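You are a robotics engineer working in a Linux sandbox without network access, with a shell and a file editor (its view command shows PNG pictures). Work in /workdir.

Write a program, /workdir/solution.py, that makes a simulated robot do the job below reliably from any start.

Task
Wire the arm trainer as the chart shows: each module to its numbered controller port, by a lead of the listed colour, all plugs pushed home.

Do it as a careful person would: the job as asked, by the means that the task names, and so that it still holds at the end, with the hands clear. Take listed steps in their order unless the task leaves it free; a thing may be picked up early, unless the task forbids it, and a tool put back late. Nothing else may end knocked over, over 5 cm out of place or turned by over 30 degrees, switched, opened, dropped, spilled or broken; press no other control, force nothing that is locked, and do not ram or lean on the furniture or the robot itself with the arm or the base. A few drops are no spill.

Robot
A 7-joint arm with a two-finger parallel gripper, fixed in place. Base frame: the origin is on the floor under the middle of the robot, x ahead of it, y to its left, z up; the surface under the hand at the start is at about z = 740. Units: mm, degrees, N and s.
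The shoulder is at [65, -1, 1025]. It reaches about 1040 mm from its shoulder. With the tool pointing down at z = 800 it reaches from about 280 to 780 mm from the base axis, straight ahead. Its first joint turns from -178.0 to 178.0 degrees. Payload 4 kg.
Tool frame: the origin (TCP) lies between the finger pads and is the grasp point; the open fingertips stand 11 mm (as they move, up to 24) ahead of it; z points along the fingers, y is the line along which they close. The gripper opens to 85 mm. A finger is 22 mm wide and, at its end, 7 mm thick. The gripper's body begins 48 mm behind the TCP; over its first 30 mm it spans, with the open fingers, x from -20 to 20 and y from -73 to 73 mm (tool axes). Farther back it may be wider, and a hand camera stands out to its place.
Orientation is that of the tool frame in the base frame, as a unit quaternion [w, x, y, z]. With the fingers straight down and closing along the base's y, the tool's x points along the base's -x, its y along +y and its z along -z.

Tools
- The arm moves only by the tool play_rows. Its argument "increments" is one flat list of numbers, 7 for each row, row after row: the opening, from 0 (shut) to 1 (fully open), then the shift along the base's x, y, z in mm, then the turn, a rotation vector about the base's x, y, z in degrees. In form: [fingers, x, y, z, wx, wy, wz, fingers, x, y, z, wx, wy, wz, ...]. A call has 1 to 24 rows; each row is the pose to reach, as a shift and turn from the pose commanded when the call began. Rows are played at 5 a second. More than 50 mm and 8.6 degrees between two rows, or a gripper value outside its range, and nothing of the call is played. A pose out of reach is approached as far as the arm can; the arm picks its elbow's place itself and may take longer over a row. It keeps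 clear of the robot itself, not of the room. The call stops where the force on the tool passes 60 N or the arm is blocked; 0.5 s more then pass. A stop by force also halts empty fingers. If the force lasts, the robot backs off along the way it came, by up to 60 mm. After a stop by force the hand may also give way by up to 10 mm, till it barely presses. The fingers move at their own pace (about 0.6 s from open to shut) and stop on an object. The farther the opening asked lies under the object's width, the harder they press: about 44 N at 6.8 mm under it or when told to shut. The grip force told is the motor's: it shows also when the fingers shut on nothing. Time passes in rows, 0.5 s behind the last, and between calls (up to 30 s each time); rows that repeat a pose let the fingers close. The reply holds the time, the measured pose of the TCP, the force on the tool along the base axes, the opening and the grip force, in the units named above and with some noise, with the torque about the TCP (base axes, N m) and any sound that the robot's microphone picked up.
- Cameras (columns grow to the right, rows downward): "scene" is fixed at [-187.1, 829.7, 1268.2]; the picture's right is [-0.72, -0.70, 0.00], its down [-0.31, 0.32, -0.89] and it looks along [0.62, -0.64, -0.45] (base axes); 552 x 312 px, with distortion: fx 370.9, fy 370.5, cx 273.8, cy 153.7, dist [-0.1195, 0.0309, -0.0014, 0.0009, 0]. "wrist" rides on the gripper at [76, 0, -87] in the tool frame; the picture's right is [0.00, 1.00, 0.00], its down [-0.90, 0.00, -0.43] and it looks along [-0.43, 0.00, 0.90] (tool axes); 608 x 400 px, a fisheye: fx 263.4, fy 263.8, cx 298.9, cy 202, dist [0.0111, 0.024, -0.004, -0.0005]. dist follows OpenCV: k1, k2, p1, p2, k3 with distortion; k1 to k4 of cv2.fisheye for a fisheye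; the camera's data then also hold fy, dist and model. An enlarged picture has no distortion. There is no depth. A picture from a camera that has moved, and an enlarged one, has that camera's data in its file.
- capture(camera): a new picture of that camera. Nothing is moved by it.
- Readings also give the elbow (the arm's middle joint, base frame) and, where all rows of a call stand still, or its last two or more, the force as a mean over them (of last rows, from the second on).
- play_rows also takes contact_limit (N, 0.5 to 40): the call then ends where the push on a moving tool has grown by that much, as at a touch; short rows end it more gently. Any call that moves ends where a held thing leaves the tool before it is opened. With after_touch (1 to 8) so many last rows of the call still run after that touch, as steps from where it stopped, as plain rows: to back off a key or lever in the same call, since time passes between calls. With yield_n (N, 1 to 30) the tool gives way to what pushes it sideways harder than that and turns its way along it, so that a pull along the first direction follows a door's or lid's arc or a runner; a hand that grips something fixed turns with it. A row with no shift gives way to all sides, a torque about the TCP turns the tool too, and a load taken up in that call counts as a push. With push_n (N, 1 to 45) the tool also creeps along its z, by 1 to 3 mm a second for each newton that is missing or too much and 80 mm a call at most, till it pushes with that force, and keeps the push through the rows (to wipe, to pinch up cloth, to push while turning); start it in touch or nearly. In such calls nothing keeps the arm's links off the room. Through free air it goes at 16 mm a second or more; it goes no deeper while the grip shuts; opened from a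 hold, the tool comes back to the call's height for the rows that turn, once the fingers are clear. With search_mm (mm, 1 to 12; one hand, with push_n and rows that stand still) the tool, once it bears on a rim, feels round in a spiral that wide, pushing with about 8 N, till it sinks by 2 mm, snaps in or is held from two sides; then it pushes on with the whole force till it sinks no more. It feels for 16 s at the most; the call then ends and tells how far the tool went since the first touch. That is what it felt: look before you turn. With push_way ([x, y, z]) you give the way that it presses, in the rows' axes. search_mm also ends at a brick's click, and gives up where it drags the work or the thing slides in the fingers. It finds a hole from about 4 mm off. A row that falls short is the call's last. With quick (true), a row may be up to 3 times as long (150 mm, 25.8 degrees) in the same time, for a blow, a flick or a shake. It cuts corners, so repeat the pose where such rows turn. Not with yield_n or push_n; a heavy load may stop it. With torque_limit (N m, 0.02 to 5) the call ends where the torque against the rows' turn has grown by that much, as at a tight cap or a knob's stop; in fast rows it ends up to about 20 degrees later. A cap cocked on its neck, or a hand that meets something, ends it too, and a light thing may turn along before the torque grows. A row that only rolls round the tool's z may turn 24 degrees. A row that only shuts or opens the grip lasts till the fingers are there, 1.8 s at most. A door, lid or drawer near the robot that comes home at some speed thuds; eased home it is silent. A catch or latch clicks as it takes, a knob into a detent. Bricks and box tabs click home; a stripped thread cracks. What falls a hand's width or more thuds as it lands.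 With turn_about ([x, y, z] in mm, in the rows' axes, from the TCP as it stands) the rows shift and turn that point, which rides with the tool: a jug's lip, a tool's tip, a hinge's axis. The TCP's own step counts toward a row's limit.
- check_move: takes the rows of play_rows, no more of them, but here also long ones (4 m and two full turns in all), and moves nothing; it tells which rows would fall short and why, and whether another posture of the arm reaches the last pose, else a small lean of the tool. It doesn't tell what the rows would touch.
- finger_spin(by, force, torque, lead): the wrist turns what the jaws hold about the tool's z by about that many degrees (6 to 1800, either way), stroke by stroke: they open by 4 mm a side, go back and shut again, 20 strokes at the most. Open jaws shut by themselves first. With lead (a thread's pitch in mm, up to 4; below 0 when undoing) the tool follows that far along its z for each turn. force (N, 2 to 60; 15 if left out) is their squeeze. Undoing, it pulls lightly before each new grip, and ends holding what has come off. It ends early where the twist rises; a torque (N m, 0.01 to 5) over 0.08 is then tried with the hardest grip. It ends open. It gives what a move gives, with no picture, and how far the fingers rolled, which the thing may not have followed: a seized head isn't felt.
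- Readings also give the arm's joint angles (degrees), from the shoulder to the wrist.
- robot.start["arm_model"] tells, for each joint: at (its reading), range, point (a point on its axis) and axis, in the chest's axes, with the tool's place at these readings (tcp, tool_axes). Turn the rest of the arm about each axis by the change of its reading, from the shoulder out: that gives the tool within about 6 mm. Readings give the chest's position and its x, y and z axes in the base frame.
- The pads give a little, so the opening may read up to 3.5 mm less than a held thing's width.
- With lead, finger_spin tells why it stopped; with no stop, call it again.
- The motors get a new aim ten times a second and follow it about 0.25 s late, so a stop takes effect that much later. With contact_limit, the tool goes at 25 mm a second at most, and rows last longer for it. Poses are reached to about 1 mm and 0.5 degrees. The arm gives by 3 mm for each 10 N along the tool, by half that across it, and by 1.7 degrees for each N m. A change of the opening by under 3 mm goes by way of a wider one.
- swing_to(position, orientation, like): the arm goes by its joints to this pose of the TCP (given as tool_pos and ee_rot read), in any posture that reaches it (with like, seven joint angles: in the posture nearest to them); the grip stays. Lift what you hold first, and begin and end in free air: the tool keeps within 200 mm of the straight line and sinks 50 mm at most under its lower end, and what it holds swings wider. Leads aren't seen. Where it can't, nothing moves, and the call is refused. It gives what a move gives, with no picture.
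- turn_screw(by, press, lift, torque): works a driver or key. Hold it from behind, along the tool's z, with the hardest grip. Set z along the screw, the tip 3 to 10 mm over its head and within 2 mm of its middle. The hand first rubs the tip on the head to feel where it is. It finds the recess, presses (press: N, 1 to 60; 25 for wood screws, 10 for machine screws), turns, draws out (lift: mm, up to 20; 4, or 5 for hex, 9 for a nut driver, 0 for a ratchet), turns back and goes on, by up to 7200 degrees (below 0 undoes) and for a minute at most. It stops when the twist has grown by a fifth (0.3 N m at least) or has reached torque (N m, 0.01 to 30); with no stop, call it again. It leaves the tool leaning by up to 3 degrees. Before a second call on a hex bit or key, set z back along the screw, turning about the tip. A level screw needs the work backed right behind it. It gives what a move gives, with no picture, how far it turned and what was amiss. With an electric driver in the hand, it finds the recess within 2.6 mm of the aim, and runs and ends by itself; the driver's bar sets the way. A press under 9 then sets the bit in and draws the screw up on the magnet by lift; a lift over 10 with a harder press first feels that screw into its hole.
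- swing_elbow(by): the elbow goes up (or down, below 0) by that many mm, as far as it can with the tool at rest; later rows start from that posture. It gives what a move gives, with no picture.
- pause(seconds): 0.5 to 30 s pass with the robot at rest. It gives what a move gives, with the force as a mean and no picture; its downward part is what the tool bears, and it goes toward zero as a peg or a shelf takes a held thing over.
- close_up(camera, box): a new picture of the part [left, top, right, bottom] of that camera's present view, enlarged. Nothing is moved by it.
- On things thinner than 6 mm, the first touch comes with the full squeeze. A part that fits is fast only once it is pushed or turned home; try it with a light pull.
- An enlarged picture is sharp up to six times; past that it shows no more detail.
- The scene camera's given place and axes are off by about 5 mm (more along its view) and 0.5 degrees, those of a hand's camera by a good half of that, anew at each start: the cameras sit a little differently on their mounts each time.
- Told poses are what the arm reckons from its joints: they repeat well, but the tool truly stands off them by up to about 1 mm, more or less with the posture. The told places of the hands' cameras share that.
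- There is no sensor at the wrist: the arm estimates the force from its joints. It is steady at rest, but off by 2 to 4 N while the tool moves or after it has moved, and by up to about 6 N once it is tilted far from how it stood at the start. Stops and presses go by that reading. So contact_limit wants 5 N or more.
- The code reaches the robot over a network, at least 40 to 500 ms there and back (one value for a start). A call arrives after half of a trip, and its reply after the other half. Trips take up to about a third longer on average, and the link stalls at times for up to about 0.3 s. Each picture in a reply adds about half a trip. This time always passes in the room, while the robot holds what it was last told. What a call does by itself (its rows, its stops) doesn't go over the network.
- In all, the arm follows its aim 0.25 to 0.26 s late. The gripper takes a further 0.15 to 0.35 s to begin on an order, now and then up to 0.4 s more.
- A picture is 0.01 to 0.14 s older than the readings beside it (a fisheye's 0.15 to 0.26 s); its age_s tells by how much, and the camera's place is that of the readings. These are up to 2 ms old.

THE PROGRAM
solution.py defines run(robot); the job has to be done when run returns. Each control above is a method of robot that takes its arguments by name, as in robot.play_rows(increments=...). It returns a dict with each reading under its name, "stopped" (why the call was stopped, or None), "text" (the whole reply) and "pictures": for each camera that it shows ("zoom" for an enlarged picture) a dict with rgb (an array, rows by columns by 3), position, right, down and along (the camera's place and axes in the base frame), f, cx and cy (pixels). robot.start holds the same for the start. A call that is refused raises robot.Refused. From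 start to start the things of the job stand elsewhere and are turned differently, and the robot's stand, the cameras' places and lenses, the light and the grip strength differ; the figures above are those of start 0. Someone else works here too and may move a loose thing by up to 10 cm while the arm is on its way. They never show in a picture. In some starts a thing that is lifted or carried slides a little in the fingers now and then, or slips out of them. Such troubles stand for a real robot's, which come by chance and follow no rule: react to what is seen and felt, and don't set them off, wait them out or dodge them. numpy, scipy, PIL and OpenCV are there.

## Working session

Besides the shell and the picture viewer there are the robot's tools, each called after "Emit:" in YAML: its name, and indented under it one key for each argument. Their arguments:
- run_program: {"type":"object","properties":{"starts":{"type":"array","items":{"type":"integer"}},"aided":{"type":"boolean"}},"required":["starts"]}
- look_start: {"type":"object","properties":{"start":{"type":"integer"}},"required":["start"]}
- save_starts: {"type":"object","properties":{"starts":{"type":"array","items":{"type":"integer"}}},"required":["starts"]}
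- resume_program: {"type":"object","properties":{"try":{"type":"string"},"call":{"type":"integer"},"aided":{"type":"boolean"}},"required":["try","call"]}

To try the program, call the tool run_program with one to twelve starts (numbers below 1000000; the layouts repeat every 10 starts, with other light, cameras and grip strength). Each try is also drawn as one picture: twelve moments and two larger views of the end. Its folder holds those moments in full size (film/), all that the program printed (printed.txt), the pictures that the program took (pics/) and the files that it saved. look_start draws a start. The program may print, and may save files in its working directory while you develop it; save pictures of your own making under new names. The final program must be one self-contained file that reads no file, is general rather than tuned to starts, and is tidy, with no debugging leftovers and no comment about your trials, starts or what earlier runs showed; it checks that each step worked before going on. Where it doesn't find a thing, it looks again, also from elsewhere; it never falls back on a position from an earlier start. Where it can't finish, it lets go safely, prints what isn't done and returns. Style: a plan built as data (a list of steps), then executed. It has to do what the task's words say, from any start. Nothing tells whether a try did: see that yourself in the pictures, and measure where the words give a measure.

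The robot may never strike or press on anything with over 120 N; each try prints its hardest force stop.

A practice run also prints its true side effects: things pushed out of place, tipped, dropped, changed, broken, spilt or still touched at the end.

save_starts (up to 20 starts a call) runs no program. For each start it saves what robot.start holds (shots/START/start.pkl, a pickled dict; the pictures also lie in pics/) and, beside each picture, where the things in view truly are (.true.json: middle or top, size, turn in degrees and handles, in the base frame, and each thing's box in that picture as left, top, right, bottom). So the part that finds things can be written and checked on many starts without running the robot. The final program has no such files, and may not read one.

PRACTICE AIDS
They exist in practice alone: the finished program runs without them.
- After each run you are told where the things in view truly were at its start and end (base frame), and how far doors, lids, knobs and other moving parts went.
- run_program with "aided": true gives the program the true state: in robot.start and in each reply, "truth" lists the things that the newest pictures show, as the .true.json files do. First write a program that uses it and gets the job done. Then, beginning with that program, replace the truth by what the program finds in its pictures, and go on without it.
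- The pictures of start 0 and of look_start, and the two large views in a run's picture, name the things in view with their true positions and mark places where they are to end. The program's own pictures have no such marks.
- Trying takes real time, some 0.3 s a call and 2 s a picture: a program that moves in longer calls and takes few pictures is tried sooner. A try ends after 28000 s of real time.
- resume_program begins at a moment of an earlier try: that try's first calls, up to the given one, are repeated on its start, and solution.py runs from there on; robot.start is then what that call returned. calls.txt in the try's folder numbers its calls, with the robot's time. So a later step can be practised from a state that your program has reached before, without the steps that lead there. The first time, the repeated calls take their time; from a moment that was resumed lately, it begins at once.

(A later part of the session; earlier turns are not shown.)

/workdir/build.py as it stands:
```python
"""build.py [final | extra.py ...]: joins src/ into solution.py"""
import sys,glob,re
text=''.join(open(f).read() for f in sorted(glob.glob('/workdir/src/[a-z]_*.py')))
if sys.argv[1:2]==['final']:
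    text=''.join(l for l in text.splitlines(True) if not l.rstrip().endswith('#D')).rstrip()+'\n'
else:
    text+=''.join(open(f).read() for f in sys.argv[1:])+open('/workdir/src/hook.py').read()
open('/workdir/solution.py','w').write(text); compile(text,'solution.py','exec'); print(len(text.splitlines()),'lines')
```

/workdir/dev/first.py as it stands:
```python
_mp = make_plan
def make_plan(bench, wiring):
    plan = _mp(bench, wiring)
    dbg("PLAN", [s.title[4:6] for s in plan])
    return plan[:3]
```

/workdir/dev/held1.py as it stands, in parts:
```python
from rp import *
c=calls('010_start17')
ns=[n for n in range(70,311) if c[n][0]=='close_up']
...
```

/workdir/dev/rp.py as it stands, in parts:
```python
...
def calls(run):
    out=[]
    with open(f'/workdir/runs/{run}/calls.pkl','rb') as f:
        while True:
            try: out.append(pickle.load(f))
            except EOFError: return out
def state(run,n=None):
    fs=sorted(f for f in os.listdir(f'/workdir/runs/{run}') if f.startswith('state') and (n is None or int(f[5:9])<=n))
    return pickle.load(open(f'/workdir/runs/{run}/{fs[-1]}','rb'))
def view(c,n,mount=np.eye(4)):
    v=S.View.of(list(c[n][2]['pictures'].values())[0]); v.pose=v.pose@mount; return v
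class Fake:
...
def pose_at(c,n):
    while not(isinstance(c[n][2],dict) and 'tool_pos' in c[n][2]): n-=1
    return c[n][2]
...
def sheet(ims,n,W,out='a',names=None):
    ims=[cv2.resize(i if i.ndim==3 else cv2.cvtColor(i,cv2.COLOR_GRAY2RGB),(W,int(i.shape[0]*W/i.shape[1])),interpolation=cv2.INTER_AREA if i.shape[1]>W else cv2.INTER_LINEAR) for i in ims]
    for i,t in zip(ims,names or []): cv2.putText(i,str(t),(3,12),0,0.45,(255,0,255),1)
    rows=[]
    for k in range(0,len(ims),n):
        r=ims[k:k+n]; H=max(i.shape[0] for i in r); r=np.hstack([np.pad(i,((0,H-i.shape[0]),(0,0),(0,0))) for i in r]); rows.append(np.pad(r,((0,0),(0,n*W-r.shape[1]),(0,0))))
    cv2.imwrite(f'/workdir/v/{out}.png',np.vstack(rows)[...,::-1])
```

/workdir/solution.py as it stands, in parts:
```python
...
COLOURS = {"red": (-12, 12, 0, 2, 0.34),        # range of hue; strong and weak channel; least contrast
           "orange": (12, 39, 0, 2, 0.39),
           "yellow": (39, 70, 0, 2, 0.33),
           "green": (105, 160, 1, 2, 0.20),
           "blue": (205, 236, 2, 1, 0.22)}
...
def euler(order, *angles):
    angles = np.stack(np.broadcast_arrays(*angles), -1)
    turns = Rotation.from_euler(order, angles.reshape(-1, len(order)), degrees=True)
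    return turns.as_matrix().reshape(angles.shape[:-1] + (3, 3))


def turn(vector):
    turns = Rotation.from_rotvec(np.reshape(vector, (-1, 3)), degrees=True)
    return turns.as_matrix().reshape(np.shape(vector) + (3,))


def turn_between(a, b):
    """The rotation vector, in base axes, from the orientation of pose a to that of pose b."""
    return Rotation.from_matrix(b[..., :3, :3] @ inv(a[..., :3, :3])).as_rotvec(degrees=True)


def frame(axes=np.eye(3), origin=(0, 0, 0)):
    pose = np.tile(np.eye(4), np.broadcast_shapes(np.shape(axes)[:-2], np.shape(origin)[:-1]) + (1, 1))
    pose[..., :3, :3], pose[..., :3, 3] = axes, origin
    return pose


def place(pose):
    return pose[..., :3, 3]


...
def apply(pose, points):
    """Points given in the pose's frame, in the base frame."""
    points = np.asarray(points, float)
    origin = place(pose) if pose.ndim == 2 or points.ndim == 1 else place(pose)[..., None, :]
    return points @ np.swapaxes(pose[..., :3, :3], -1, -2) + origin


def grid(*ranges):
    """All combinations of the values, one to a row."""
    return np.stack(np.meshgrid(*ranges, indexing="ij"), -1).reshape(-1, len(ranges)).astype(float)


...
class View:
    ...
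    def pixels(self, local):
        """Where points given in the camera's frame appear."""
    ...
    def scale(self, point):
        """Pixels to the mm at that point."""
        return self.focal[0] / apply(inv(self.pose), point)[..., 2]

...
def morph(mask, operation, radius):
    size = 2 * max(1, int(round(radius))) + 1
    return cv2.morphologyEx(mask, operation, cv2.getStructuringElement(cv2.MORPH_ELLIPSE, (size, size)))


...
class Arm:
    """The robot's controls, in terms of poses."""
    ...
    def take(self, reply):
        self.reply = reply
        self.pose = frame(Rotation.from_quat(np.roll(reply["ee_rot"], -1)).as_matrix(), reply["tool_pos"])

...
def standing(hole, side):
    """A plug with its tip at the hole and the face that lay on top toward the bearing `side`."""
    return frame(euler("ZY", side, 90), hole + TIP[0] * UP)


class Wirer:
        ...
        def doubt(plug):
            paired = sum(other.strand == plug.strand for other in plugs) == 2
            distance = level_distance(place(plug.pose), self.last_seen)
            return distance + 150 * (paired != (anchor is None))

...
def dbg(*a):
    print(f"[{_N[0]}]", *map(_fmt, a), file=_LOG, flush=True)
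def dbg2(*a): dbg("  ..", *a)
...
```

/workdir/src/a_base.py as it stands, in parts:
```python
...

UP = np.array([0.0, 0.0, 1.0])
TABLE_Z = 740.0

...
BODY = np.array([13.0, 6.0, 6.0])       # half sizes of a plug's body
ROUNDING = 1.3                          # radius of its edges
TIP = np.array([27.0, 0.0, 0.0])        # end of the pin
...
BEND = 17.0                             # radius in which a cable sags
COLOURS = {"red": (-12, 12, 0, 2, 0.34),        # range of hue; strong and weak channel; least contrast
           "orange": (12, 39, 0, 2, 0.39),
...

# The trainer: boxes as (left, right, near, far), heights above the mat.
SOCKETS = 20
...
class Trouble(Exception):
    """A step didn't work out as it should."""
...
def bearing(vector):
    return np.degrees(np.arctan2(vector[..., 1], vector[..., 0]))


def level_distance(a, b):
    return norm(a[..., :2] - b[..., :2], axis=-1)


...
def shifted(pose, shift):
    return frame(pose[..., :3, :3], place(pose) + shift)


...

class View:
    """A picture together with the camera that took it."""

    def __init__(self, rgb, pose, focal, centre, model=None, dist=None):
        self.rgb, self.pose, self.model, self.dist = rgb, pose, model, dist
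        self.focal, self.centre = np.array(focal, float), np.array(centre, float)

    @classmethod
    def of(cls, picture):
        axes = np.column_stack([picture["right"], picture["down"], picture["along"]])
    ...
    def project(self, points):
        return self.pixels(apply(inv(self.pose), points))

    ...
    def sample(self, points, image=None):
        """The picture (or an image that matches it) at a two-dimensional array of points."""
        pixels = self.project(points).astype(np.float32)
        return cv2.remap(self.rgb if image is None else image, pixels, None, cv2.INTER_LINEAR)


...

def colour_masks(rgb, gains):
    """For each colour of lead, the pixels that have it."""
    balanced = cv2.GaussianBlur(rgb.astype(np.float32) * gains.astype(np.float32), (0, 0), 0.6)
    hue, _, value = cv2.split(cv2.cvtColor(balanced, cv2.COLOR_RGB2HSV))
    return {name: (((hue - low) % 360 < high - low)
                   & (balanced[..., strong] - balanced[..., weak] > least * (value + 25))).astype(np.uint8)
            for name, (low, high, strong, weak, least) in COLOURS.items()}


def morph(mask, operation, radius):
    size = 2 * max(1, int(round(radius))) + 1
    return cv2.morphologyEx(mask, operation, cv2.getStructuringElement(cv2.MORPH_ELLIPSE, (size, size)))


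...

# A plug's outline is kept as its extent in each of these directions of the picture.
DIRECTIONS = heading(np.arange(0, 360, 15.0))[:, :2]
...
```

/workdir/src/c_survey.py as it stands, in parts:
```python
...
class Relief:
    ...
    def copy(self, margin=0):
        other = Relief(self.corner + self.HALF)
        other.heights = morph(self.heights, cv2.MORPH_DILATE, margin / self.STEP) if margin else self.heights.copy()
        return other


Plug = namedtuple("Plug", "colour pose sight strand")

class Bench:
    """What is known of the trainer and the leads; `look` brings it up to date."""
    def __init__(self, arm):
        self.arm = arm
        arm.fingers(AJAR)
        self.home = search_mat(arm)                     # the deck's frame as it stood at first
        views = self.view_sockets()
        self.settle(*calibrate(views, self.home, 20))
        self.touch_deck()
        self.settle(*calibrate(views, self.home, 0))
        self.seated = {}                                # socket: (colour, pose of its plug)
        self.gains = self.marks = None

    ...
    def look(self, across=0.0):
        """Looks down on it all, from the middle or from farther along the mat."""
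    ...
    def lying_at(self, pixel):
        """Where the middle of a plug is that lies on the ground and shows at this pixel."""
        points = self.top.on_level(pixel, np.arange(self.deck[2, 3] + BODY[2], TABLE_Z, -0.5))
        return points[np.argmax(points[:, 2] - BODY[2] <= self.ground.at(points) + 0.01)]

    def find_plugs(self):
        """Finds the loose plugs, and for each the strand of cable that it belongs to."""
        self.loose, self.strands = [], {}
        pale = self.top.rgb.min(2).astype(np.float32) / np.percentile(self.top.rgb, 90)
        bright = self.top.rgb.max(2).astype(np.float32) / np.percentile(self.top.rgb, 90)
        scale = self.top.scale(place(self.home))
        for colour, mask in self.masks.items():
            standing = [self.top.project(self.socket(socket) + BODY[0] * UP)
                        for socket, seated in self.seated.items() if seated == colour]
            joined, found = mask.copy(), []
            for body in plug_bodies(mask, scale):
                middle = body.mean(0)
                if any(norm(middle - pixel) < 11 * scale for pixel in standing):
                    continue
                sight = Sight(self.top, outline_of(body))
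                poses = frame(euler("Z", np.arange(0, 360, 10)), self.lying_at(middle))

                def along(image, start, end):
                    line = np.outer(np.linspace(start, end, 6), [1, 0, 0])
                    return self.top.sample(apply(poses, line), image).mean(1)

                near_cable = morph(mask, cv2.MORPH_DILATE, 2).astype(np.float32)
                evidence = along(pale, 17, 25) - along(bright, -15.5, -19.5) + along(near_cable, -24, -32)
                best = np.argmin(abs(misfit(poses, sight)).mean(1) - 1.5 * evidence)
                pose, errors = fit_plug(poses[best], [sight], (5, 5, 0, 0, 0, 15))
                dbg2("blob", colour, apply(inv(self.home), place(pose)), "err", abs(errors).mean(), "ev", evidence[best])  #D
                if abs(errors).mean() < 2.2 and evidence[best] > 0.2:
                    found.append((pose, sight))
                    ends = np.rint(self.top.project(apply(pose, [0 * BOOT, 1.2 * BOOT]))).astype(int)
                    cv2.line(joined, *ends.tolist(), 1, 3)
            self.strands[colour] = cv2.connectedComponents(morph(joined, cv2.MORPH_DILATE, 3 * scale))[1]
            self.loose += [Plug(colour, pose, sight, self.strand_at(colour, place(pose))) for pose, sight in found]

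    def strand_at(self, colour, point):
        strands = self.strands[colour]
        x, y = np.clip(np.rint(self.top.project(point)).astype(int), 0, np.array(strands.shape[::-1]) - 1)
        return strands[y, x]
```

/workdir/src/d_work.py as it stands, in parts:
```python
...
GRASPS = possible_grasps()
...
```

View /workdir/v/a.png

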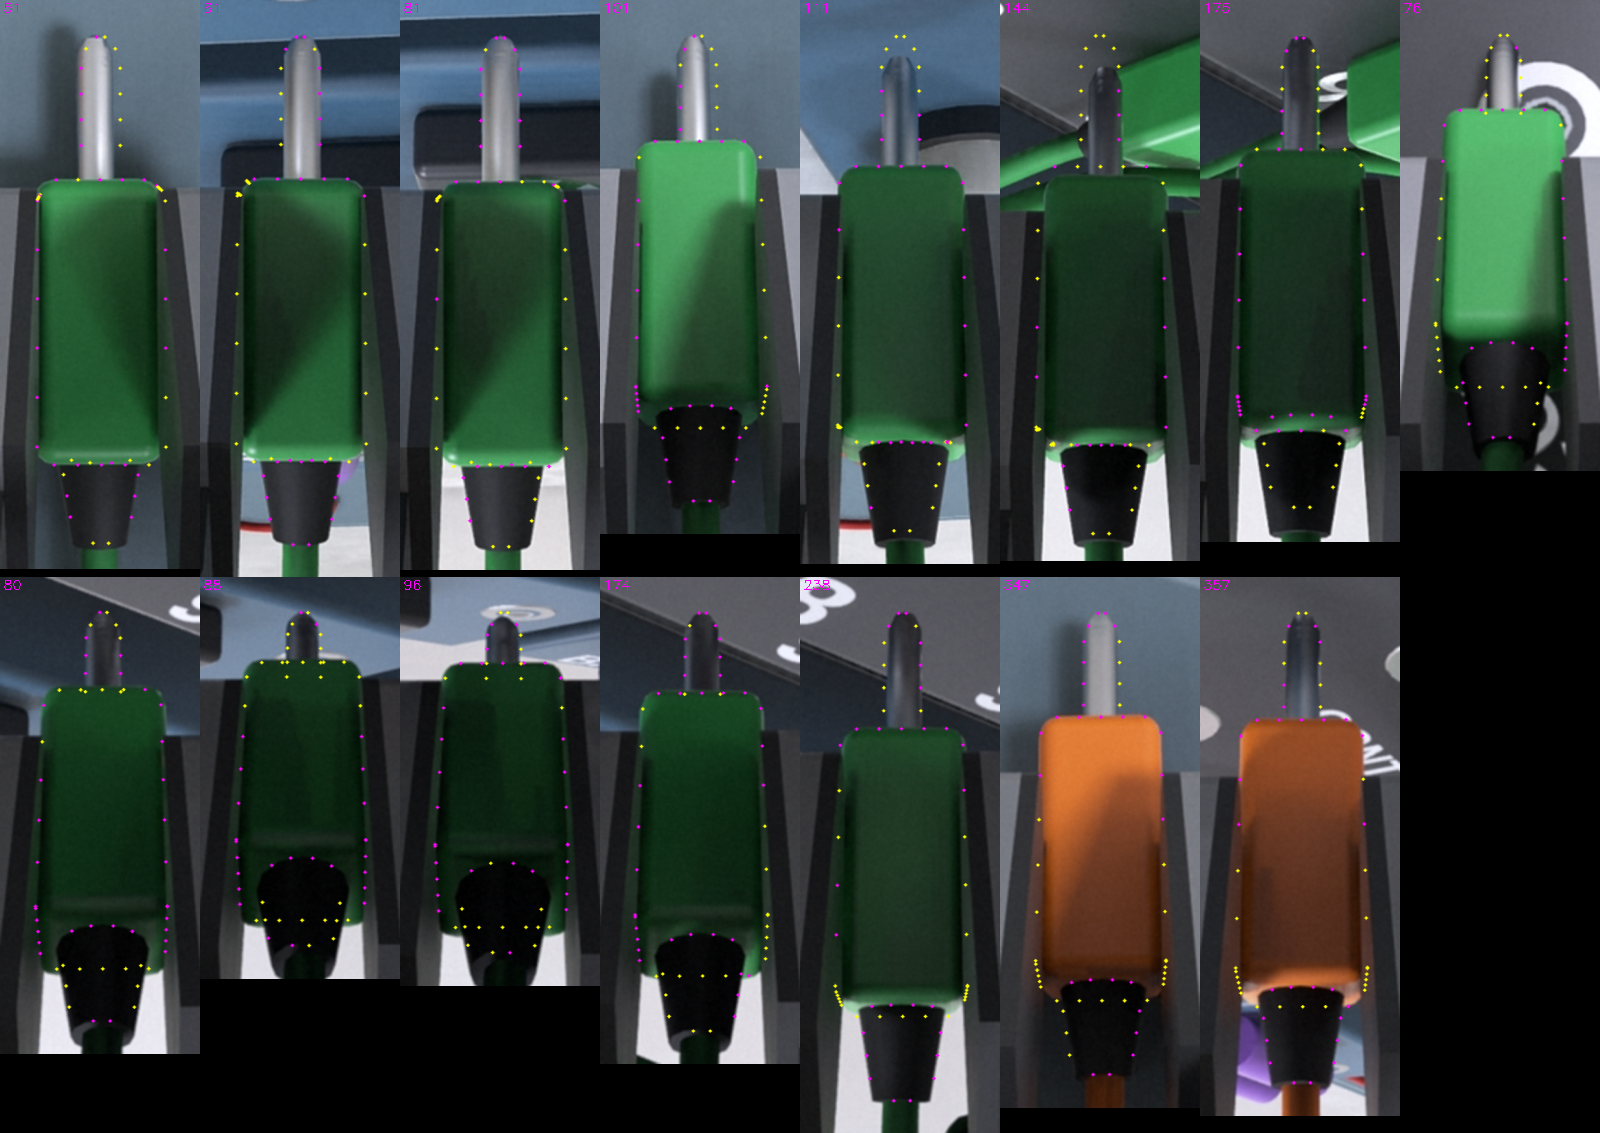

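```bash
cd /workdir/dev; cat > ef.py <<'E'
from rp import *
from solution import frame,apply,place,turn,grid,morph,COLOURS,heading,euler,turn_between
G=dict(round=1.6,base=4.0,end=2.7,cable=1.75,pin=1.8,tip=0.95,tipx=27.0,endx=-21.0,half=13.0,wide=6.0,cham=2.2)
def round_features():
    g=G; f=[]   # x, radius, angle, along?, slope, weight, colour side
    f+=[(x,g['pin'],a,1,0,0.4,0) for x in (19,21.5,24) for a in (-90,90)]
    f+=[(g['tipx']-g['cham']/2,(g['pin']+g['tip'])/2,a,1,-(g['pin']-g['tip'])/g['cham'],1,0) for a in (-90,90)]
    f+=[(g['tipx'],g['tip'],a,0,0,2,0) for a in (-25,25)]
    s=(g['base']-g['end'])/8
    f+=[(x,g['base']+s*(x+13),a,1,s,0.4,0) for x in (-16,-18,-20) for a in (-90,90)]
    f+=[(-g['half'],g['base'],a,0,0,1.2,1) for a in (-45,-15,15,45)]
    f+=[(g['endx'],g['cable'],a,0,0,1.5,-1) for a in (-25,25)]
    return np.array(f,float)
def unit(v): return v/(norm(v,axis=-1,keepdims=True)+1e-9)
def contour(eye):
    pts,tan,w,inn=[],[],[],[]
    R=G['round']; core=np.array([G['half'],G['wide'],G['wide']])-R; X=np.array([1.,0,0])
    for axis,count,wt in zip(np.eye(3),(6,5,5),(0.6,1,1)):
        for sign in (-1,1):
            corner=0
            for _ in range(2):
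                out=sign*unit(np.cross(axis,eye-corner)); corner=np.sign(out)*core
            pts.append((corner+R*out)[:,None]+np.outer(np.linspace(-1,1,count),axis*core))
            tan.append(np.broadcast_to(axis,pts[-1].shape)); inn.append(np.broadcast_to(-out[:,None],pts[-1].shape)); w+=[wt]*count
    body=np.concatenate(pts,1); behind=eye[:,:1]<-13
    side=unit(np.cross(X,eye))[:,None]
    hidden=behind&(body[...,0]<-11)&(abs((body*side).sum(-1))<4)
    x,r,a,along,slope,wt,col=round_features().T
    ang=np.arctan2(eye[:,2:],eye[:,1:2])+np.radians(a)
    rad=np.stack([0*ang,np.cos(ang),np.sin(ang)],-1)
    pts.append(x[:,None]*X+r[:,None]*rad)
    tan.append(np.where(along[:,None]>0,X+slope[:,None]*rad,np.cross(X,rad)))
    inn.append(np.broadcast_to(col[:,None]*X,rad.shape))
    return np.concatenate(pts,1),np.concatenate(tan,1),np.concatenate(inn,1),np.hstack([np.array(w)*~hidden,wt*(behind|(col<1))])
def edge_map(rgb,blur):
    im=cv2.GaussianBlur(np.sqrt(rgb.astype(np.float32)+4),(0,0),blur)
    im=im-0.5*im.mean(2,keepdims=True)
    gx,gy=cv2.Sobel(im,-1,1,0)*blur,cv2.Sobel(im,-1,0,1)*blur
    xx,yy,xy=(gx*gx).sum(2),(gy*gy).sum(2),(gx*gy).sum(2)
    N=morph(xx+yy,cv2.MORPH_DILATE,2*blur)+0.4
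    return np.dstack([(yy-xx)/N,-2*xy/N])
def tint(rgb,gains,colour):
    b=cv2.GaussianBlur(rgb.astype(np.float32)*gains.astype(np.float32),(0,0),1.0)
    hue,_,val=cv2.split(cv2.cvtColor(b,cv2.COLOR_RGB2HSV)); low,high,st,wk,least=COLOURS[colour]
    return (((hue-low+8)%360<high-low+16)*np.clip((b[...,st]-b[...,wk])/(least*(val+25)),0,2)).astype(np.float32)
PATCH=np.vstack([grid((-9,-3,3,9),(-2.5,2.5),(0,)),[[-23.5,0,0]],[[-17.5,0,0],[-19,0,0],[20,0,0],[24,0,0]]]); PW=np.r_[[1/8]*8,0.15,-0.25,-0.25,-0.25,-0.25]
def samp(im,a): return cv2.remap(im,a.astype(np.float32),None,cv2.INTER_LINEAR)
def score(poses,v,E,T,blur,parts=False):
    loc=inv(v.pose)@poses
    p,t,inn,w=contour(place(inv(loc)))
    a,b=v.pixels(apply(loc,p)),v.pixels(apply(loc,p+t))
    d=b-a; L=norm(d,axis=-1)+1e-6; c,s=d[...,0]/L,d[...,1]/L
    e=samp(E,a); e=e[...,0]*(c*c-s*s)+e[...,1]*2*c*s
    k=(v.pixels(apply(loc,p+inn))-a)*(0.35+1.5*blur)
    gate=np.where(inn.any(-1),np.clip(0.15+2.5*(samp(T,a+k)-samp(T,a-k)),0,1),1)
    e=e*gate; W=w*L
    es=(e*W).sum(1)/W.sum(1)
    ts=np.clip(samp(T,v.pixels(apply(loc,PATCH[None])))*2-0.6,0,1)@PW
    return (es,ts,a,np.where(w>0,e,np.nan)) if parts else es+0.4*ts
def fit(pose,v,colour,gains,leeway,seed=0,N=800):
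    leeway=np.array(leeway,float); rng=np.random.default_rng(seed); T=tint(v.rgb,gains,colour); sc=v.scale(place(pose))
    posed=lambda x: pose@frame(turn(x[...,3:]*leeway[3:]),x[...,:3]*leeway[:3])
    x=rng.normal(size=(4*N,6))
    for blur,its in ((0.7,4),(0.35,5),(0.17,7)):
        E=edge_map(v.rgb,blur*sc)
        for _ in range(its):
            s=score(posed(x),v,E,T,blur)-0.006*(x**2).sum(1)
            el=x[np.argsort(-s)[:80]]
            x=np.vstack([el,el[rng.integers(80,size=N)]+0.6*(el[rng.integers(80,size=N)]-el[rng.integers(80,size=N)])+0.02*blur*rng.normal(size=(N,6))])
    best=posed(el[0]); return best,score(best[None],v,E,T,blur,True)
def overlay(v,res,box=None):
    a,e=res[2][0],res[3][0]; lo=np.maximum(a.min(0)-25,0).astype(int); hi=(a.max(0)+25).astype(int)
    im=cv2.resize(v.rgb[lo[1]:hi[1],lo[0]:hi[0]],None,fx=2,fy=2)
    for p,q in zip(a,e):
        if q==q: cv2.circle(im,tuple(np.rint(((p-lo)*2+0.5)*8).astype(int).tolist()),16,(255,0,255) if q>0.4 else (255,255,0),-1,cv2.LINE_AA,3)
    return im
def tool_at(c,n):
    r=pose_at(c,n); return frame(S.Rotation.from_quat(np.roll(r['ee_rot'],-1)).as_matrix(),r['tool_pos'])
def picks(run):
    import re
    out=[]
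    for l in open(f'/workdir/runs/{run}/log.txt'):
        m=re.match(r'\[(\d+)\] pick (\w+) (\[.*?\]) head (\S+) grasp (\d+)',l)
        if m: out.append((int(m[1]),m[2],np.array(eval(m[3])),float(m[4]),int(m[5])))
    return out
E
cat > t.py <<'E'
from ef import *
import ef
data=[]
for run in ('010_start10','010_start17'):
    c=calls(run)
    for n,col,p,h,g in picks(run):
        if abs(p[2]+24)>0.5: continue
        st=state(run,n); v=view(c,n,st['mount']); pose=st['deck']@frame(euler('Z',h),[*p[:2],-24])
        best,res=fit(pose,v,col,st['gains'],(2,2,0,0,0,5)); free,r2=fit(best,v,col,st['gains'],(2,2,3,10,10,5))
        print(run[-2:],n,col,g,apply(inv(pose),place(best)),'e',res[0],'free',apply(inv(best),place(free)),turn_between(frame(),inv(best)@free),r2[0])
        if res[0][0]>0.3: data.append([best,v,edge_map(v.rgb,0.17*v.scale(place(best))),tint(v.rgb,st['gains'],col)])
from scipy.optimize import minimize
rng=np.random.default_rng(0)
for it in range(4):
    for k in G:
        if k in ('half',) and it==0: continue
        vals=G[k]+np.linspace(-0.4,0.4,17); s=[]
        for x in vals:
            G[k]=x; s.append(sum(score(p[None],v,E,T,0.17)[0] for p,v,E,T in data))
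        G[k]=vals[np.argmax(s)]
    for d in data:
        for sp in (1,0.3):
            x=rng.normal(size=(400,4))*[0.15,0.15,0.3,0.5]*sp; x[0]=0
            P=d[0]@frame(euler('Z',x[:,3]),x[:,:3]*[1,1,0]); d[0]=P[score(P,*d[1:],0.17).argmax()]
    print({k:round(float(x),2) for k,x in G.items()},max(s)/len(data))
E
python t.py
```

```text
10 47 green 5 [-0.68 -0.2   0.  ] e [0.49] free [ 0.67  0.04 -3.06] [ 0.19 -0.28 -0.81] [0.72]
10 97 green 5 [ 0.05 -0.03  0.  ] e [0.55] free [ 0.59 -0.12 -2.55] [-1.35 -0.08 -0.37] [0.69]
17 25 green 92 [-0.02  0.11  0.  ] e [0.59] free [-0.12  0.05 -1.43] [0.86 2.03 0.01] [0.69]
17 46 green 5 [-0.22 -0.04  0.  ] e [0.63] free [ 0.54 -0.03 -2.09] [-0.53 -0.27  0.13] [0.75]
17 322 orange 101 [-0.03 -0.01  0.  ] e [0.53] free [-0.6  -0.26 -2.88] [ 0.52  4.29 -0.95] [0.68]
17 343 orange 9 [0.06 0.06 0.  ] e [0.61] free [ 0.48  0.23 -1.98] [-0.04 -0.13 -0.28] [0.73]
17 434 yellow 5 [-0.01 -0.24  0.  ] e [0.64] free [ 0.51  0.01 -2.  ] [ 0.5  -0.42  0.11] [0.75]
17 604 yellow 17 [-0.2  -0.18  0.  ] e [0.55] free [ 0.7   0.23 -2.95] [-0.83 -0.71  0.21] [0.77]
{'round': 2.0, 'base': 3.9, 'end': 2.55, 'cable': 2.05, 'pin': 1.4, 'tip': 0.55, 'tipx': 26.7, 'endx': -20.95, 'half': 13.0, 'wide': 5.95, 'cham': 2.6} 1.1784742668754085
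{'round': 2.1, 'base': 3.9, 'end': 2.5, 'cable': 1.95, 'pin': 1.4, 'tip': 0.6, 'tipx': 26.7, 'endx': -20.95, 'half': 12.95, 'wide': 6.0, 'cham': 2.2} 1.2668365818493368
{'round': 2.15, 'base': 3.9, 'end': 2.5, 'cable': 1.95, 'pin': 1.4, 'tip': 0.6, 'tipx': 26.7, 'endx': -20.95, 'half': 12.95, 'wide': 6.0, 'cham': 1.9} 1.2749953140580597
{'round': 2.15, 'base': 3.9, 'end': 2.5, 'cable': 1.9, 'pin': 1.35, 'tip': 0.6, 'tipx': 26.7, 'endx': -20.95, 'half': 12.95, 'wide': 6.0, 'cham': 1.75} 1.2767623655588307
```

```bash
cd /workdir/dev; sed -i "s/^G=.*/G=dict(round=2.1,base=3.9,end=2.5,cable=1.9,pin=1.7,tip=0.7,tipx=26.75,endx=-21.0,half=13.0,wide=6.0,cham=2.2)/" ef.py; cat > t.py <<'E'
from ef import *
import time
ims=[];names=[]
for run,col,lean,ns in (('010_start10','green',55,(51,61,66,81,101,111,141,144,172,175)),('010_start17','green',55,(76,80,88,96,174,234,238,243,258)),('010_start17','orange',55,(347,357))):
    c=calls(run); st=state(run)
    for n in ns:
        v=view(c,n,st['mount']); tool=tool_at(c,n); nominal=inv(S.GRASPS.tool[5])
        out=[]
        for seed in (0,1):
            t0=time.time(); p,res=fit(tool@nominal,v,col,st['gains'],(4,0.7,3,1,15,0.7),seed)
            g=inv(tool)@p; out.append(f"tip {apply(g,S.TIP)} ang {np.degrees(np.arctan2(g[0,0],g[2,0])):.1f} e {res[0][0]:.2f}")
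        r=c[n+2]
        if r[0]=='play_rows' and r[2]['stopped']: out.append(f"contact z {apply(tool_at(c,n+2)@g,S.TIP)[2]-st['deck'][2,3]:.2f}")
        if col=='orange': out.append(f"tilt {np.degrees(np.arccos(-p[2,0])):.1f} c {apply(p,[3,0,0])} "+str([(t['centre'],t['tilt']) for t in c[n][2]['truth'] if t['name']=='orange plug' and norm(t['centre']-place(p))<15]))
        print(run[-2:],n,*out); 
        if n in (51,101,111,144,175,76,80,357): ims.append(overlay(v,res)); names.append(n)
sheet(ims,8,200,'a',names)
E
python t.py
```

```text
10 51 tip [17.85 -0.44 39.03] ang 60.0 e 0.56 tip [17.88 -0.43 38.97] ang 60.1 e 0.56
10 61 tip [18.16  1.58 38.62] ang 58.0 e 0.55 tip [18.4   1.02 38.38] ang 58.0 e 0.56 contact z -0.73
10 66 tip [18.57  0.72 39.05] ang 60.4 e 0.47 tip [19.71  0.83 37.73] ang 60.8 e 0.45 contact z -1.02
10 81 tip [19.45  0.79 38.  ] ang 60.6 e 0.46 tip [19.45  0.79 37.99] ang 60.7 e 0.46 contact z -1.23
10 101 tip [11.1   0.07 48.23] ang 36.3 e 0.56 tip [11.01  0.   48.25] ang 36.1 e 0.55
10 111 tip [11.58 -0.96 48.72] ang 37.2 e 0.59 tip [11.6  -0.94 48.68] ang 37.1 e 0.59 contact z -9.68
10 141 tip [12.24  0.24 48.53] ang 40.2 e 0.48 tip [12.34  0.23 48.34] ang 39.4 e 0.49
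10 144 tip [13.38  1.09 47.23] ang 39.1 e 0.52 tip [13.41  1.1  47.24] ang 39.3 e 0.52 contact z -1.30
10 172 tip [17.72  0.58 42.34] ang 55.4 e 0.52 tip [17.72  0.57 42.33] ang 55.4 e 0.52
10 175 tip [14.57  0.78 44.61] ang 39.2 e 0.55 tip [14.62  0.79 44.59] ang 39.3 e 0.55 contact z -1.83
17 76 tip [ 6.79  1.77 53.37] ang 24.8 e 0.53 tip [ 6.81  1.73 53.31] ang 24.7 e 0.53
17 80 tip [ 7.02  0.17 53.45] ang 23.2 e 0.53 tip [ 7.07  0.15 53.36] ang 23.1 e 0.53 contact z -2.68
17 88 tip [-0.54 -0.13 55.41] ang 11.2 e 0.61 tip [-0.54 -0.1  55.43] ang 11.2 e 0.61
17 96 tip [-1.35  0.13 55.43] ang 10.2 e 0.56 tip [-1.42  0.18 55.45] ang 10.0 e 0.56 contact z -2.74
17 174 tip [ 6.98 -0.12 50.86] ang 23.2 e 0.54 tip [ 6.85 -0.12 51.12] ang 23.4 e 0.54 contact z -1.81
17 234 tip [12.54  1.18 44.3 ] ang 41.5 e 0.61 tip [12.54  1.19 44.32] ang 41.5 e 0.61
17 238 tip [13.2   0.88 45.28] ang 40.7 e 0.61 tip [13.2   0.88 45.28] ang 40.8 e 0.61 contact z -0.63
17 243 tip [13.67  0.36 44.65] ang 40.7 e 0.62 tip [13.67  0.34 44.66] ang 40.7 e 0.62 contact z -0.23
17 258 tip [13.62  0.64 44.62] ang 40.2 e 0.54 tip [13.62  0.63 44.61] ang 40.3 e 0.54 contact z -0.26
17 347 tip [11.49  0.53 49.85] ang 35.8 e 0.67 tip [11.48  0.52 49.85] ang 35.7 e 0.67 tilt 90.6 c [970.31 -16.11 755.35] [([971.0, -17.0, 756.0], 91)]
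17 357 tip [13.48  0.75 51.27] ang 39.4 e 0.58 tip [13.57  0.77 51.27] ang 39.7 e 0.59 contact z -7.05 tilt 4.4 c [574.38 257.94 814.57] [([573.0, 258.0, 816.0], 1)]
```

View /workdir/v/a.png

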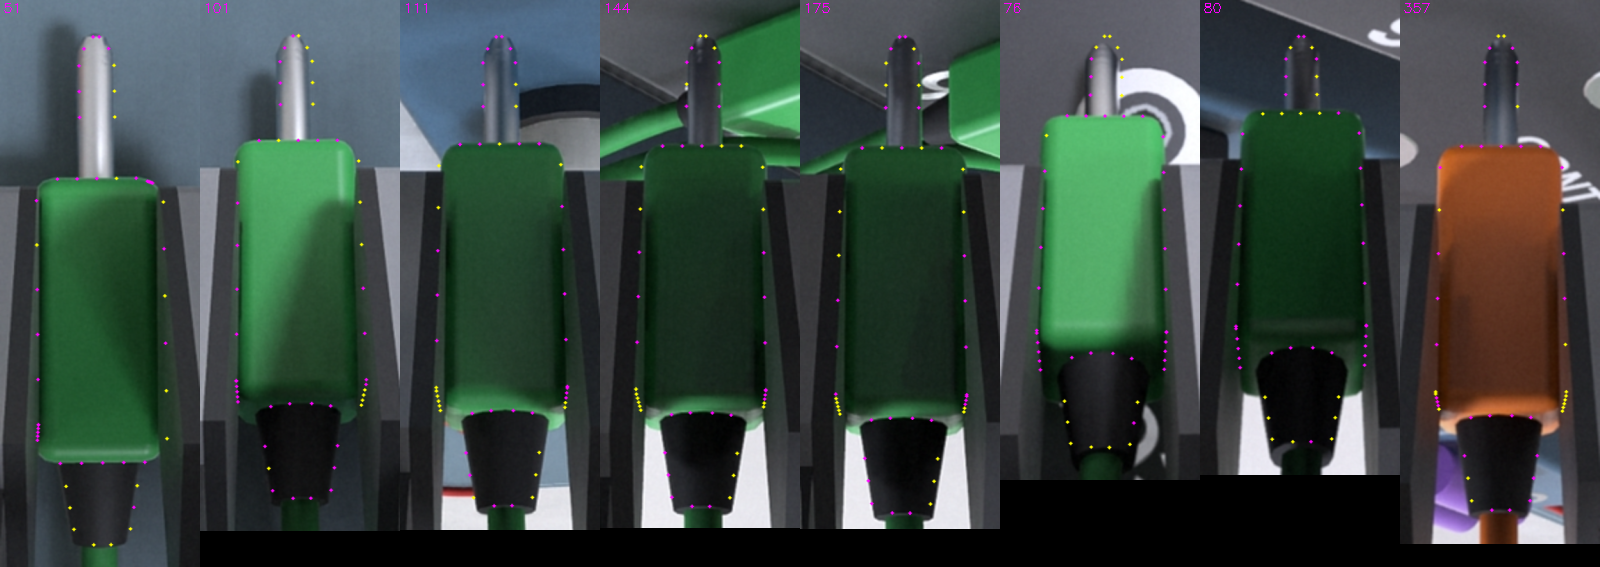

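```bash
cd /workdir; cp -r src src_v1; python - <<'E'
s=open('src/a_base.py').read()
s=s.replace("ROUNDING = 1.3                          # radius of its edges","ROUNDING = 2.1                          # radius of its edges")
i=s.index("def colour_masks"); j=s.index("def morph")
s=s[:i]+'''def tints(rgb, gains, slack=0):
    """For each colour of lead, how strongly the pixels have it; over 1 is beyond doubt."""
    balanced = cv2.GaussianBlur(rgb.astype(np.float32) * gains.astype(np.float32), (0, 0), 0.6)
    hue, _, value = cv2.split(cv2.cvtColor(balanced, cv2.COLOR_RGB2HSV))
    return {name: ((hue - low + slack) % 360 < high - low + 2 * slack)
            * np.clip((balanced[..., strong] - balanced[..., weak]) / least / (np.minimum(value, glare) + 25), 0, 2)
            for name, (low, high, strong, weak, least, glare) in COLOURS.items()}


def colour_masks(rgb, gains):
    return {name: (tint > 1).astype(np.uint8) for name, tint in tints(rgb, gains).items()}


'''+s[j:]
i=s.index("COLOURS = "); j=s.index("# The trainer: boxes")
s=s[:i]+'''
# Range of hue; strong and weak channel; their least contrast; brightness from which glare sets in.
COLOURS = {"red": (-12, 12, 0, 2, 0.34, 170),
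           "orange": (12, 39, 0, 2, 0.39, 170),
           "yellow": (39, 70, 0, 2, 0.33, 170),
           "green": (105, 160, 1, 2, 0.20, 190),
           "blue": (205, 236, 2, 1, 0.22, 255)}

'''+s[j:]
s=s.replace('''        pixels = self.project(points).astype(np.float32)
        return cv2.remap(self.rgb if image is None else image, pixels, None, cv2.INTER_LINEAR)
''','''        return pick_out(self.rgb if image is None else image, self.project(points))
''').replace('''class View:
''','''def pick_out(image, pixels):
    return cv2.remap(image, pixels.astype(np.float32), None, cv2.INTER_LINEAR)


class View:
''')
s=s.replace('''UP = np.array([0.0, 0.0, 1.0])
''','''AHEAD, ASIDE, UP = np.eye(3)
''')
s=s.replace('''def level_distance(a, b):''','''def unit(vector):
    return vector / (norm(vector, axis=-1, keepdims=True) + 1e-9)


def level_distance(a, b):''')
i=s.index("# A plug's outline is kept")
s=s[:i]+'''# ---------------------------------------------------------------------------- a plug in a picture

# Points on the edges of pin and boot: place along the plug; radius; angle round it from the camera's
# side; the edge's slope, if it runs lengthwise; its weight; the way along the plug in which colour lies.
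ROUND_EDGES = np.vstack([np.hstack([np.tile(ring, (len(angles), 1)), np.c_[angles], np.tile(rest, (len(angles), 1))])
                         for ring, angles, rest in [
    ((26.75, 0.7), (-25, 25), (np.nan, 2.0, 0)),
    ((25.65, 1.2), (-90, 90), (-0.45, 1.0, 0)),
    ((23.5, 1.7), (-90, 90), (0.0, 0.6, 0)),
    ((20.0, 1.7), (-90, 90), (0.0, 0.6, 0)),
    ((-13.0, 3.9), (-45, -15, 15, 45), (np.nan, 1.2, 1)),
    ((-16.5, 3.3), (-90, 90), (0.17, 0.6, 0)),
    ((-19.5, 2.8), (-90, 90), (0.17, 0.6, 0)),
    ((-21.0, 1.9), (-25, 25), (np.nan, 1.5, -1))]])

# Points of a plug, and how much it counts that they have its colour.
PATCHES = np.vstack([grid((-9, -3, 3, 9), (-2.5, 2.5), (0,), (0.125,)), [[-23.5, 0, 0, 0.15]],
                     grid((-19, -17.5, 20, 24), (0,), (0,), (-0.25,))])


def contour(eye):
    """The edges of a plug as they show from each of these places in its frame.

    Gives points, the way the edge runs at each, the way to its coloured side, and their weights.
    """
    core, parts = BODY - ROUNDING - [0, 0.05, 0.05], []
    behind = eye[:, :1] < -BODY[0]
    for axis, count, weight in ((AHEAD, 6, 0.6), (ASIDE, 5, 1.0), (UP, 5, 1.0)):
        for sign in (-1, 1):
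            corner = 0
            for _ in range(2):
                outward = sign * unit(np.cross(axis, eye - corner))
                corner = np.sign(outward) * core
            points = (corner + ROUNDING * outward)[:, None] + np.outer(np.linspace(-1, 1, count), axis * core)
            across = (points * unit(np.cross(AHEAD, eye))[:, None]).sum(-1)
            hidden = behind & (points[..., 0] < -11) & (abs(across) < 4)
            parts.append((*np.broadcast_arrays(points, axis, -outward[:, None]), weight * ~hidden))
    along, radius, angle, slope, weight, coloured = ROUND_EDGES.T[..., None]
    angle = np.arctan2(eye[:, None, 2:], eye[:, None, 1:2]) + np.radians(angle)
    outward = np.cos(angle) * ASIDE + np.sin(angle) * UP
    runs = np.where(np.isnan(slope), np.cross(AHEAD, outward), AHEAD + slope * outward)
    parts.append((*np.broadcast_arrays(along * AHEAD + radius * outward, runs, coloured * AHEAD),
                  weight.T * (behind | (coloured.T < 1))))
    return [np.concatenate(part, 1) for part in zip(*parts)]


def edge_map(rgb, blur):
    """Each pixel's edge as cosine and sine of twice its direction; faint edges count like strong ones."""
    image = cv2.GaussianBlur(np.sqrt(rgb.astype(np.float32) + 4), (0, 0), blur)
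    image -= 0.5 * image.mean(2, keepdims=True)
    dx, dy = blur * cv2.Sobel(image, -1, 1, 0), blur * cv2.Sobel(image, -1, 0, 1)
    xx, yy, xy = (dx * dx).sum(2), (dy * dy).sum(2), (dx * dy).sum(2)
    return np.dstack([yy - xx, -2 * xy]) / (morph(xx + yy, cv2.MORPH_DILATE, 2 * blur) + 0.4)[..., None]


class Clues:
    """The edges and colours of a picture, to which plugs are fitted."""

    def __init__(self, view, gains, point):
        scale = float(view.scale(point))
        self.view, self.tints = view, tints(view.rgb, gains, slack=8)
        blurs = sorted({max(blur, 0.7 / scale) for blur in (0.7, 0.35, 0.17)}, reverse=True)
        self.levels = [(blur, edge_map(view.rgb, blur * scale)) for blur in blurs]

    def agreement(self, poses, colour, level=-1):
        """How well plugs at these poses agree with the picture; about 1 for a clear one."""
        (blur, edges), tint = self.levels[level], self.tints[colour]
        local = inv(self.view.pose) @ poses

        def pixels(points):
            return self.view.pixels(apply(local, points))

        points, runs, inward, weights = contour(place(inv(local)))
        at = pixels(points)
        runs, reach = pixels(points + runs) - at, (pixels(points + inward) - at) * (0.35 + 1.5 * blur)
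        weights = weights * norm(runs, axis=-1)
        cos, sin = np.moveaxis(unit(runs), -1, 0)
        match = (pick_out(edges, at) * np.dstack([cos * cos - sin * sin, 2 * cos * sin])).sum(-1)
        step = pick_out(tint, at + reach) - pick_out(tint, at - reach)
        match *= np.where(inward.any(-1), np.clip(0.15 + 2.5 * step, 0, 1), 1)
        filled = np.clip(2 * pick_out(tint, pixels(PATCHES[None, :, :3])) - 0.6, 0, 1) @ PATCHES[:, 3]
        return (match * weights).sum(1) / weights.sum(1) + 0.4 * filled

    def fit(self, pose, colour, shifts, turns, effort=80):
        """The best pose for a plug near the given one, and its agreement.

        shifts are three vectors, and turns three angles about the plug's axes, by which it may well be off.
        """
        chance = np.random.default_rng(0)

        def posed(x):
            return shifted(pose @ frame(turn(x[..., 3:] * turns)), x[..., :3] @ shifts)

        trials = chance.normal(size=(40 * effort, 6))
        for level, (blur, _) in enumerate(self.levels):
            for _ in range(5):
                merit = self.agreement(posed(trials), colour, level) - 0.006 * (trials ** 2).sum(1)
                best = trials[np.argsort(-merit)[:effort]]
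                a, b, c = best[chance.integers(effort, size=(3, 8 * effort))]
                trials = np.vstack([best, a + 0.6 * (b - c) + chance.normal(0, 0.02 * blur, a.shape)])
        found = posed(best[:1])
        return found[0], self.agreement(found, colour)[0]

    def confirm(self, pose, colour, narrow, wide):
        """Fits a plug within narrow bounds, unless the picture clearly asks for the wide ones."""
        (near, fair), (far, better) = self.fit(pose, colour, *narrow, effort=30), self.fit(pose, colour, *wide)
        dbg("fit near", apply(inv(pose), place(near)), turn_between(frame(), inv(pose) @ near), fair, "far", apply(inv(pose), place(far)), turn_between(frame(), inv(pose) @ far), better)  #D
        if max(fair, better) < 0.62:
            raise Trouble(f"the {colour} plug isn't made out")
        return far if better > fair + 0.08 else near
'''
open('src/a_base.py','w').write(s)

s=open('src/c_survey.py').read()
s=s.replace('Plug = namedtuple("Plug", "colour pose sight strand")','Plug = namedtuple("Plug", "colour pose strand")')
i=s.index("    def find_plugs(self):"); j=s.index("    def strand_at")
s=s[:i]+'''    def find_plugs(self):
        """Finds the loose plugs, and for each the strand of cable that it belongs to."""
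        self.loose, self.strands = [], {}
        clues, scale = Clues(self.top, self.gains, place(self.home)), self.top.scale(place(self.home))

        def cover(image, pose, half_sizes, value):
            box = self.top.project(apply(pose, grid((-1, 1), (-1, 1), (-1, 1)) * half_sizes))
            cv2.fillConvexPoly(image, cv2.convexHull(np.rint(box).astype(np.int32)), value)

        for colour, mask in self.masks.items():
            joined, found = mask.copy(), []
            thickness = cv2.distanceTransform(morph(mask, cv2.MORPH_CLOSE, 0.8 * scale), cv2.DIST_L2, 5) / scale
            for socket, plug in self.seated.items():
                if plug.colour == colour:
                    cover(thickness, self.deck @ plug.pose, BODY + 2, 0)
            while thickness.max() > 3.4:            # thicker than cable
                pixel = np.unravel_index(thickness.argmax(), thickness.shape)[::-1]
                start = frame(origin=self.lying_at(pixel))
                pose, agreement = clues.fit(start, colour, np.diag([5, 5, 0]), (0, 0, 180), effort=25)
                dbg2("blob", colour, apply(inv(self.home), place(pose)), bearing(pose[:3, 0]), agreement, thickness.max())  #D
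                cover(thickness, start, (7, 7, 0), 0)
                if agreement > 0.6 and all(norm(place(pose) - place(other)) > 10 for other in found):
                    found.append(frame(pose[:3, :3], self.lying_at(self.top.project(place(pose)))))
                    cover(thickness, pose, BODY + 1, 0)
                    cover(joined, pose, (25, 1, 0), 1)
            self.strands[colour] = cv2.connectedComponents(morph(joined, cv2.MORPH_DILATE, 3 * scale))[1]
            self.loose += [Plug(colour, pose, self.strand_at(colour, place(pose))) for pose in found]

'''+s[j:]
s=s.replace("# socket: (colour, pose of its plug)","# socket: its plug, posed in the deck's frame")
open('src/c_survey.py','w').write(s)
E
python build.py dev/first.py; cd dev; cat > t.py <<'E'
from rp import *
import glob,time,re
from solution import frame,apply,place
ims=[];names=[]
allsc=[]
for run in ('010_start10','010_start17'):
    c=calls(run)
    for f in sorted(glob.glob(f'/workdir/runs/{run}/state*.pkl')):
        n=int(f[-8:-4]); st=state(run,n)
        b=S.Bench.__new__(S.Bench); b.arm=S.Arm(Fake(c,n-3)); b.arm.mount=st.pop('mount'); b.__dict__.update(st)
        b.seated={k:S.Plug(v,S.standing(b.layout[k]-14*S.UP,0),0) for k,v in b.seated.items()}
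        b.arm.take(pose_at(c,n)); b.arm.move=lambda *a,**k:None; b.arm.unwind=lambda:None
        L=[]; S.dbg2=lambda *a:L.append(a); S.dbg_top=lambda b:None
        t0=time.time(); b.look()
        sc=sorted((round(float(a[4]),2),a[1][0],round(float(a[5]),1)) for a in L if a[0]=='blob')
        print(run[-2:],n,len(b.loose)+len(b.seated),f'{time.time()-t0:.1f}s',sc[:5],sc[-1])
E
python t.py
```

```text
1399 linesTraceback (most recent call last):
  File "/workdir/dev/t.py", line 1, in <module>
    from rp import *
  File "/workdir/dev/rp.py", line 4, in <module>
    import solution as S
  File "/workdir/solution.py", line 265, in <module>
    ROUND_EDGES = np.vstack([np.hstack([np.tile(ring, (len(angles), 1)), np.c_[angles], np.tile(rest, (len(angles), 1))])
                             ~~~~~~~~~^^^^^^^^^^^^^^^^^^^^^^^^^^^^^^^^^^^^^^^^^^^^^^^^^^^^^^^^^^^^^^^^^^^^^^^^^^^^^^^^^^^
    return _nx.concatenate(arrs, 1, dtype=dtype, casting=casting)
           ~~~~~~~~~~~~~~~^^^^^^^^^^^^^^^^^^^^^^^^^^^^^^^^^^^^^^^
ValueError: all the input array dimensions except for the concatenation axis must match exactly, but along dimension 0, the array at index 0 has size 2 and the array at index 1 has size 1
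```

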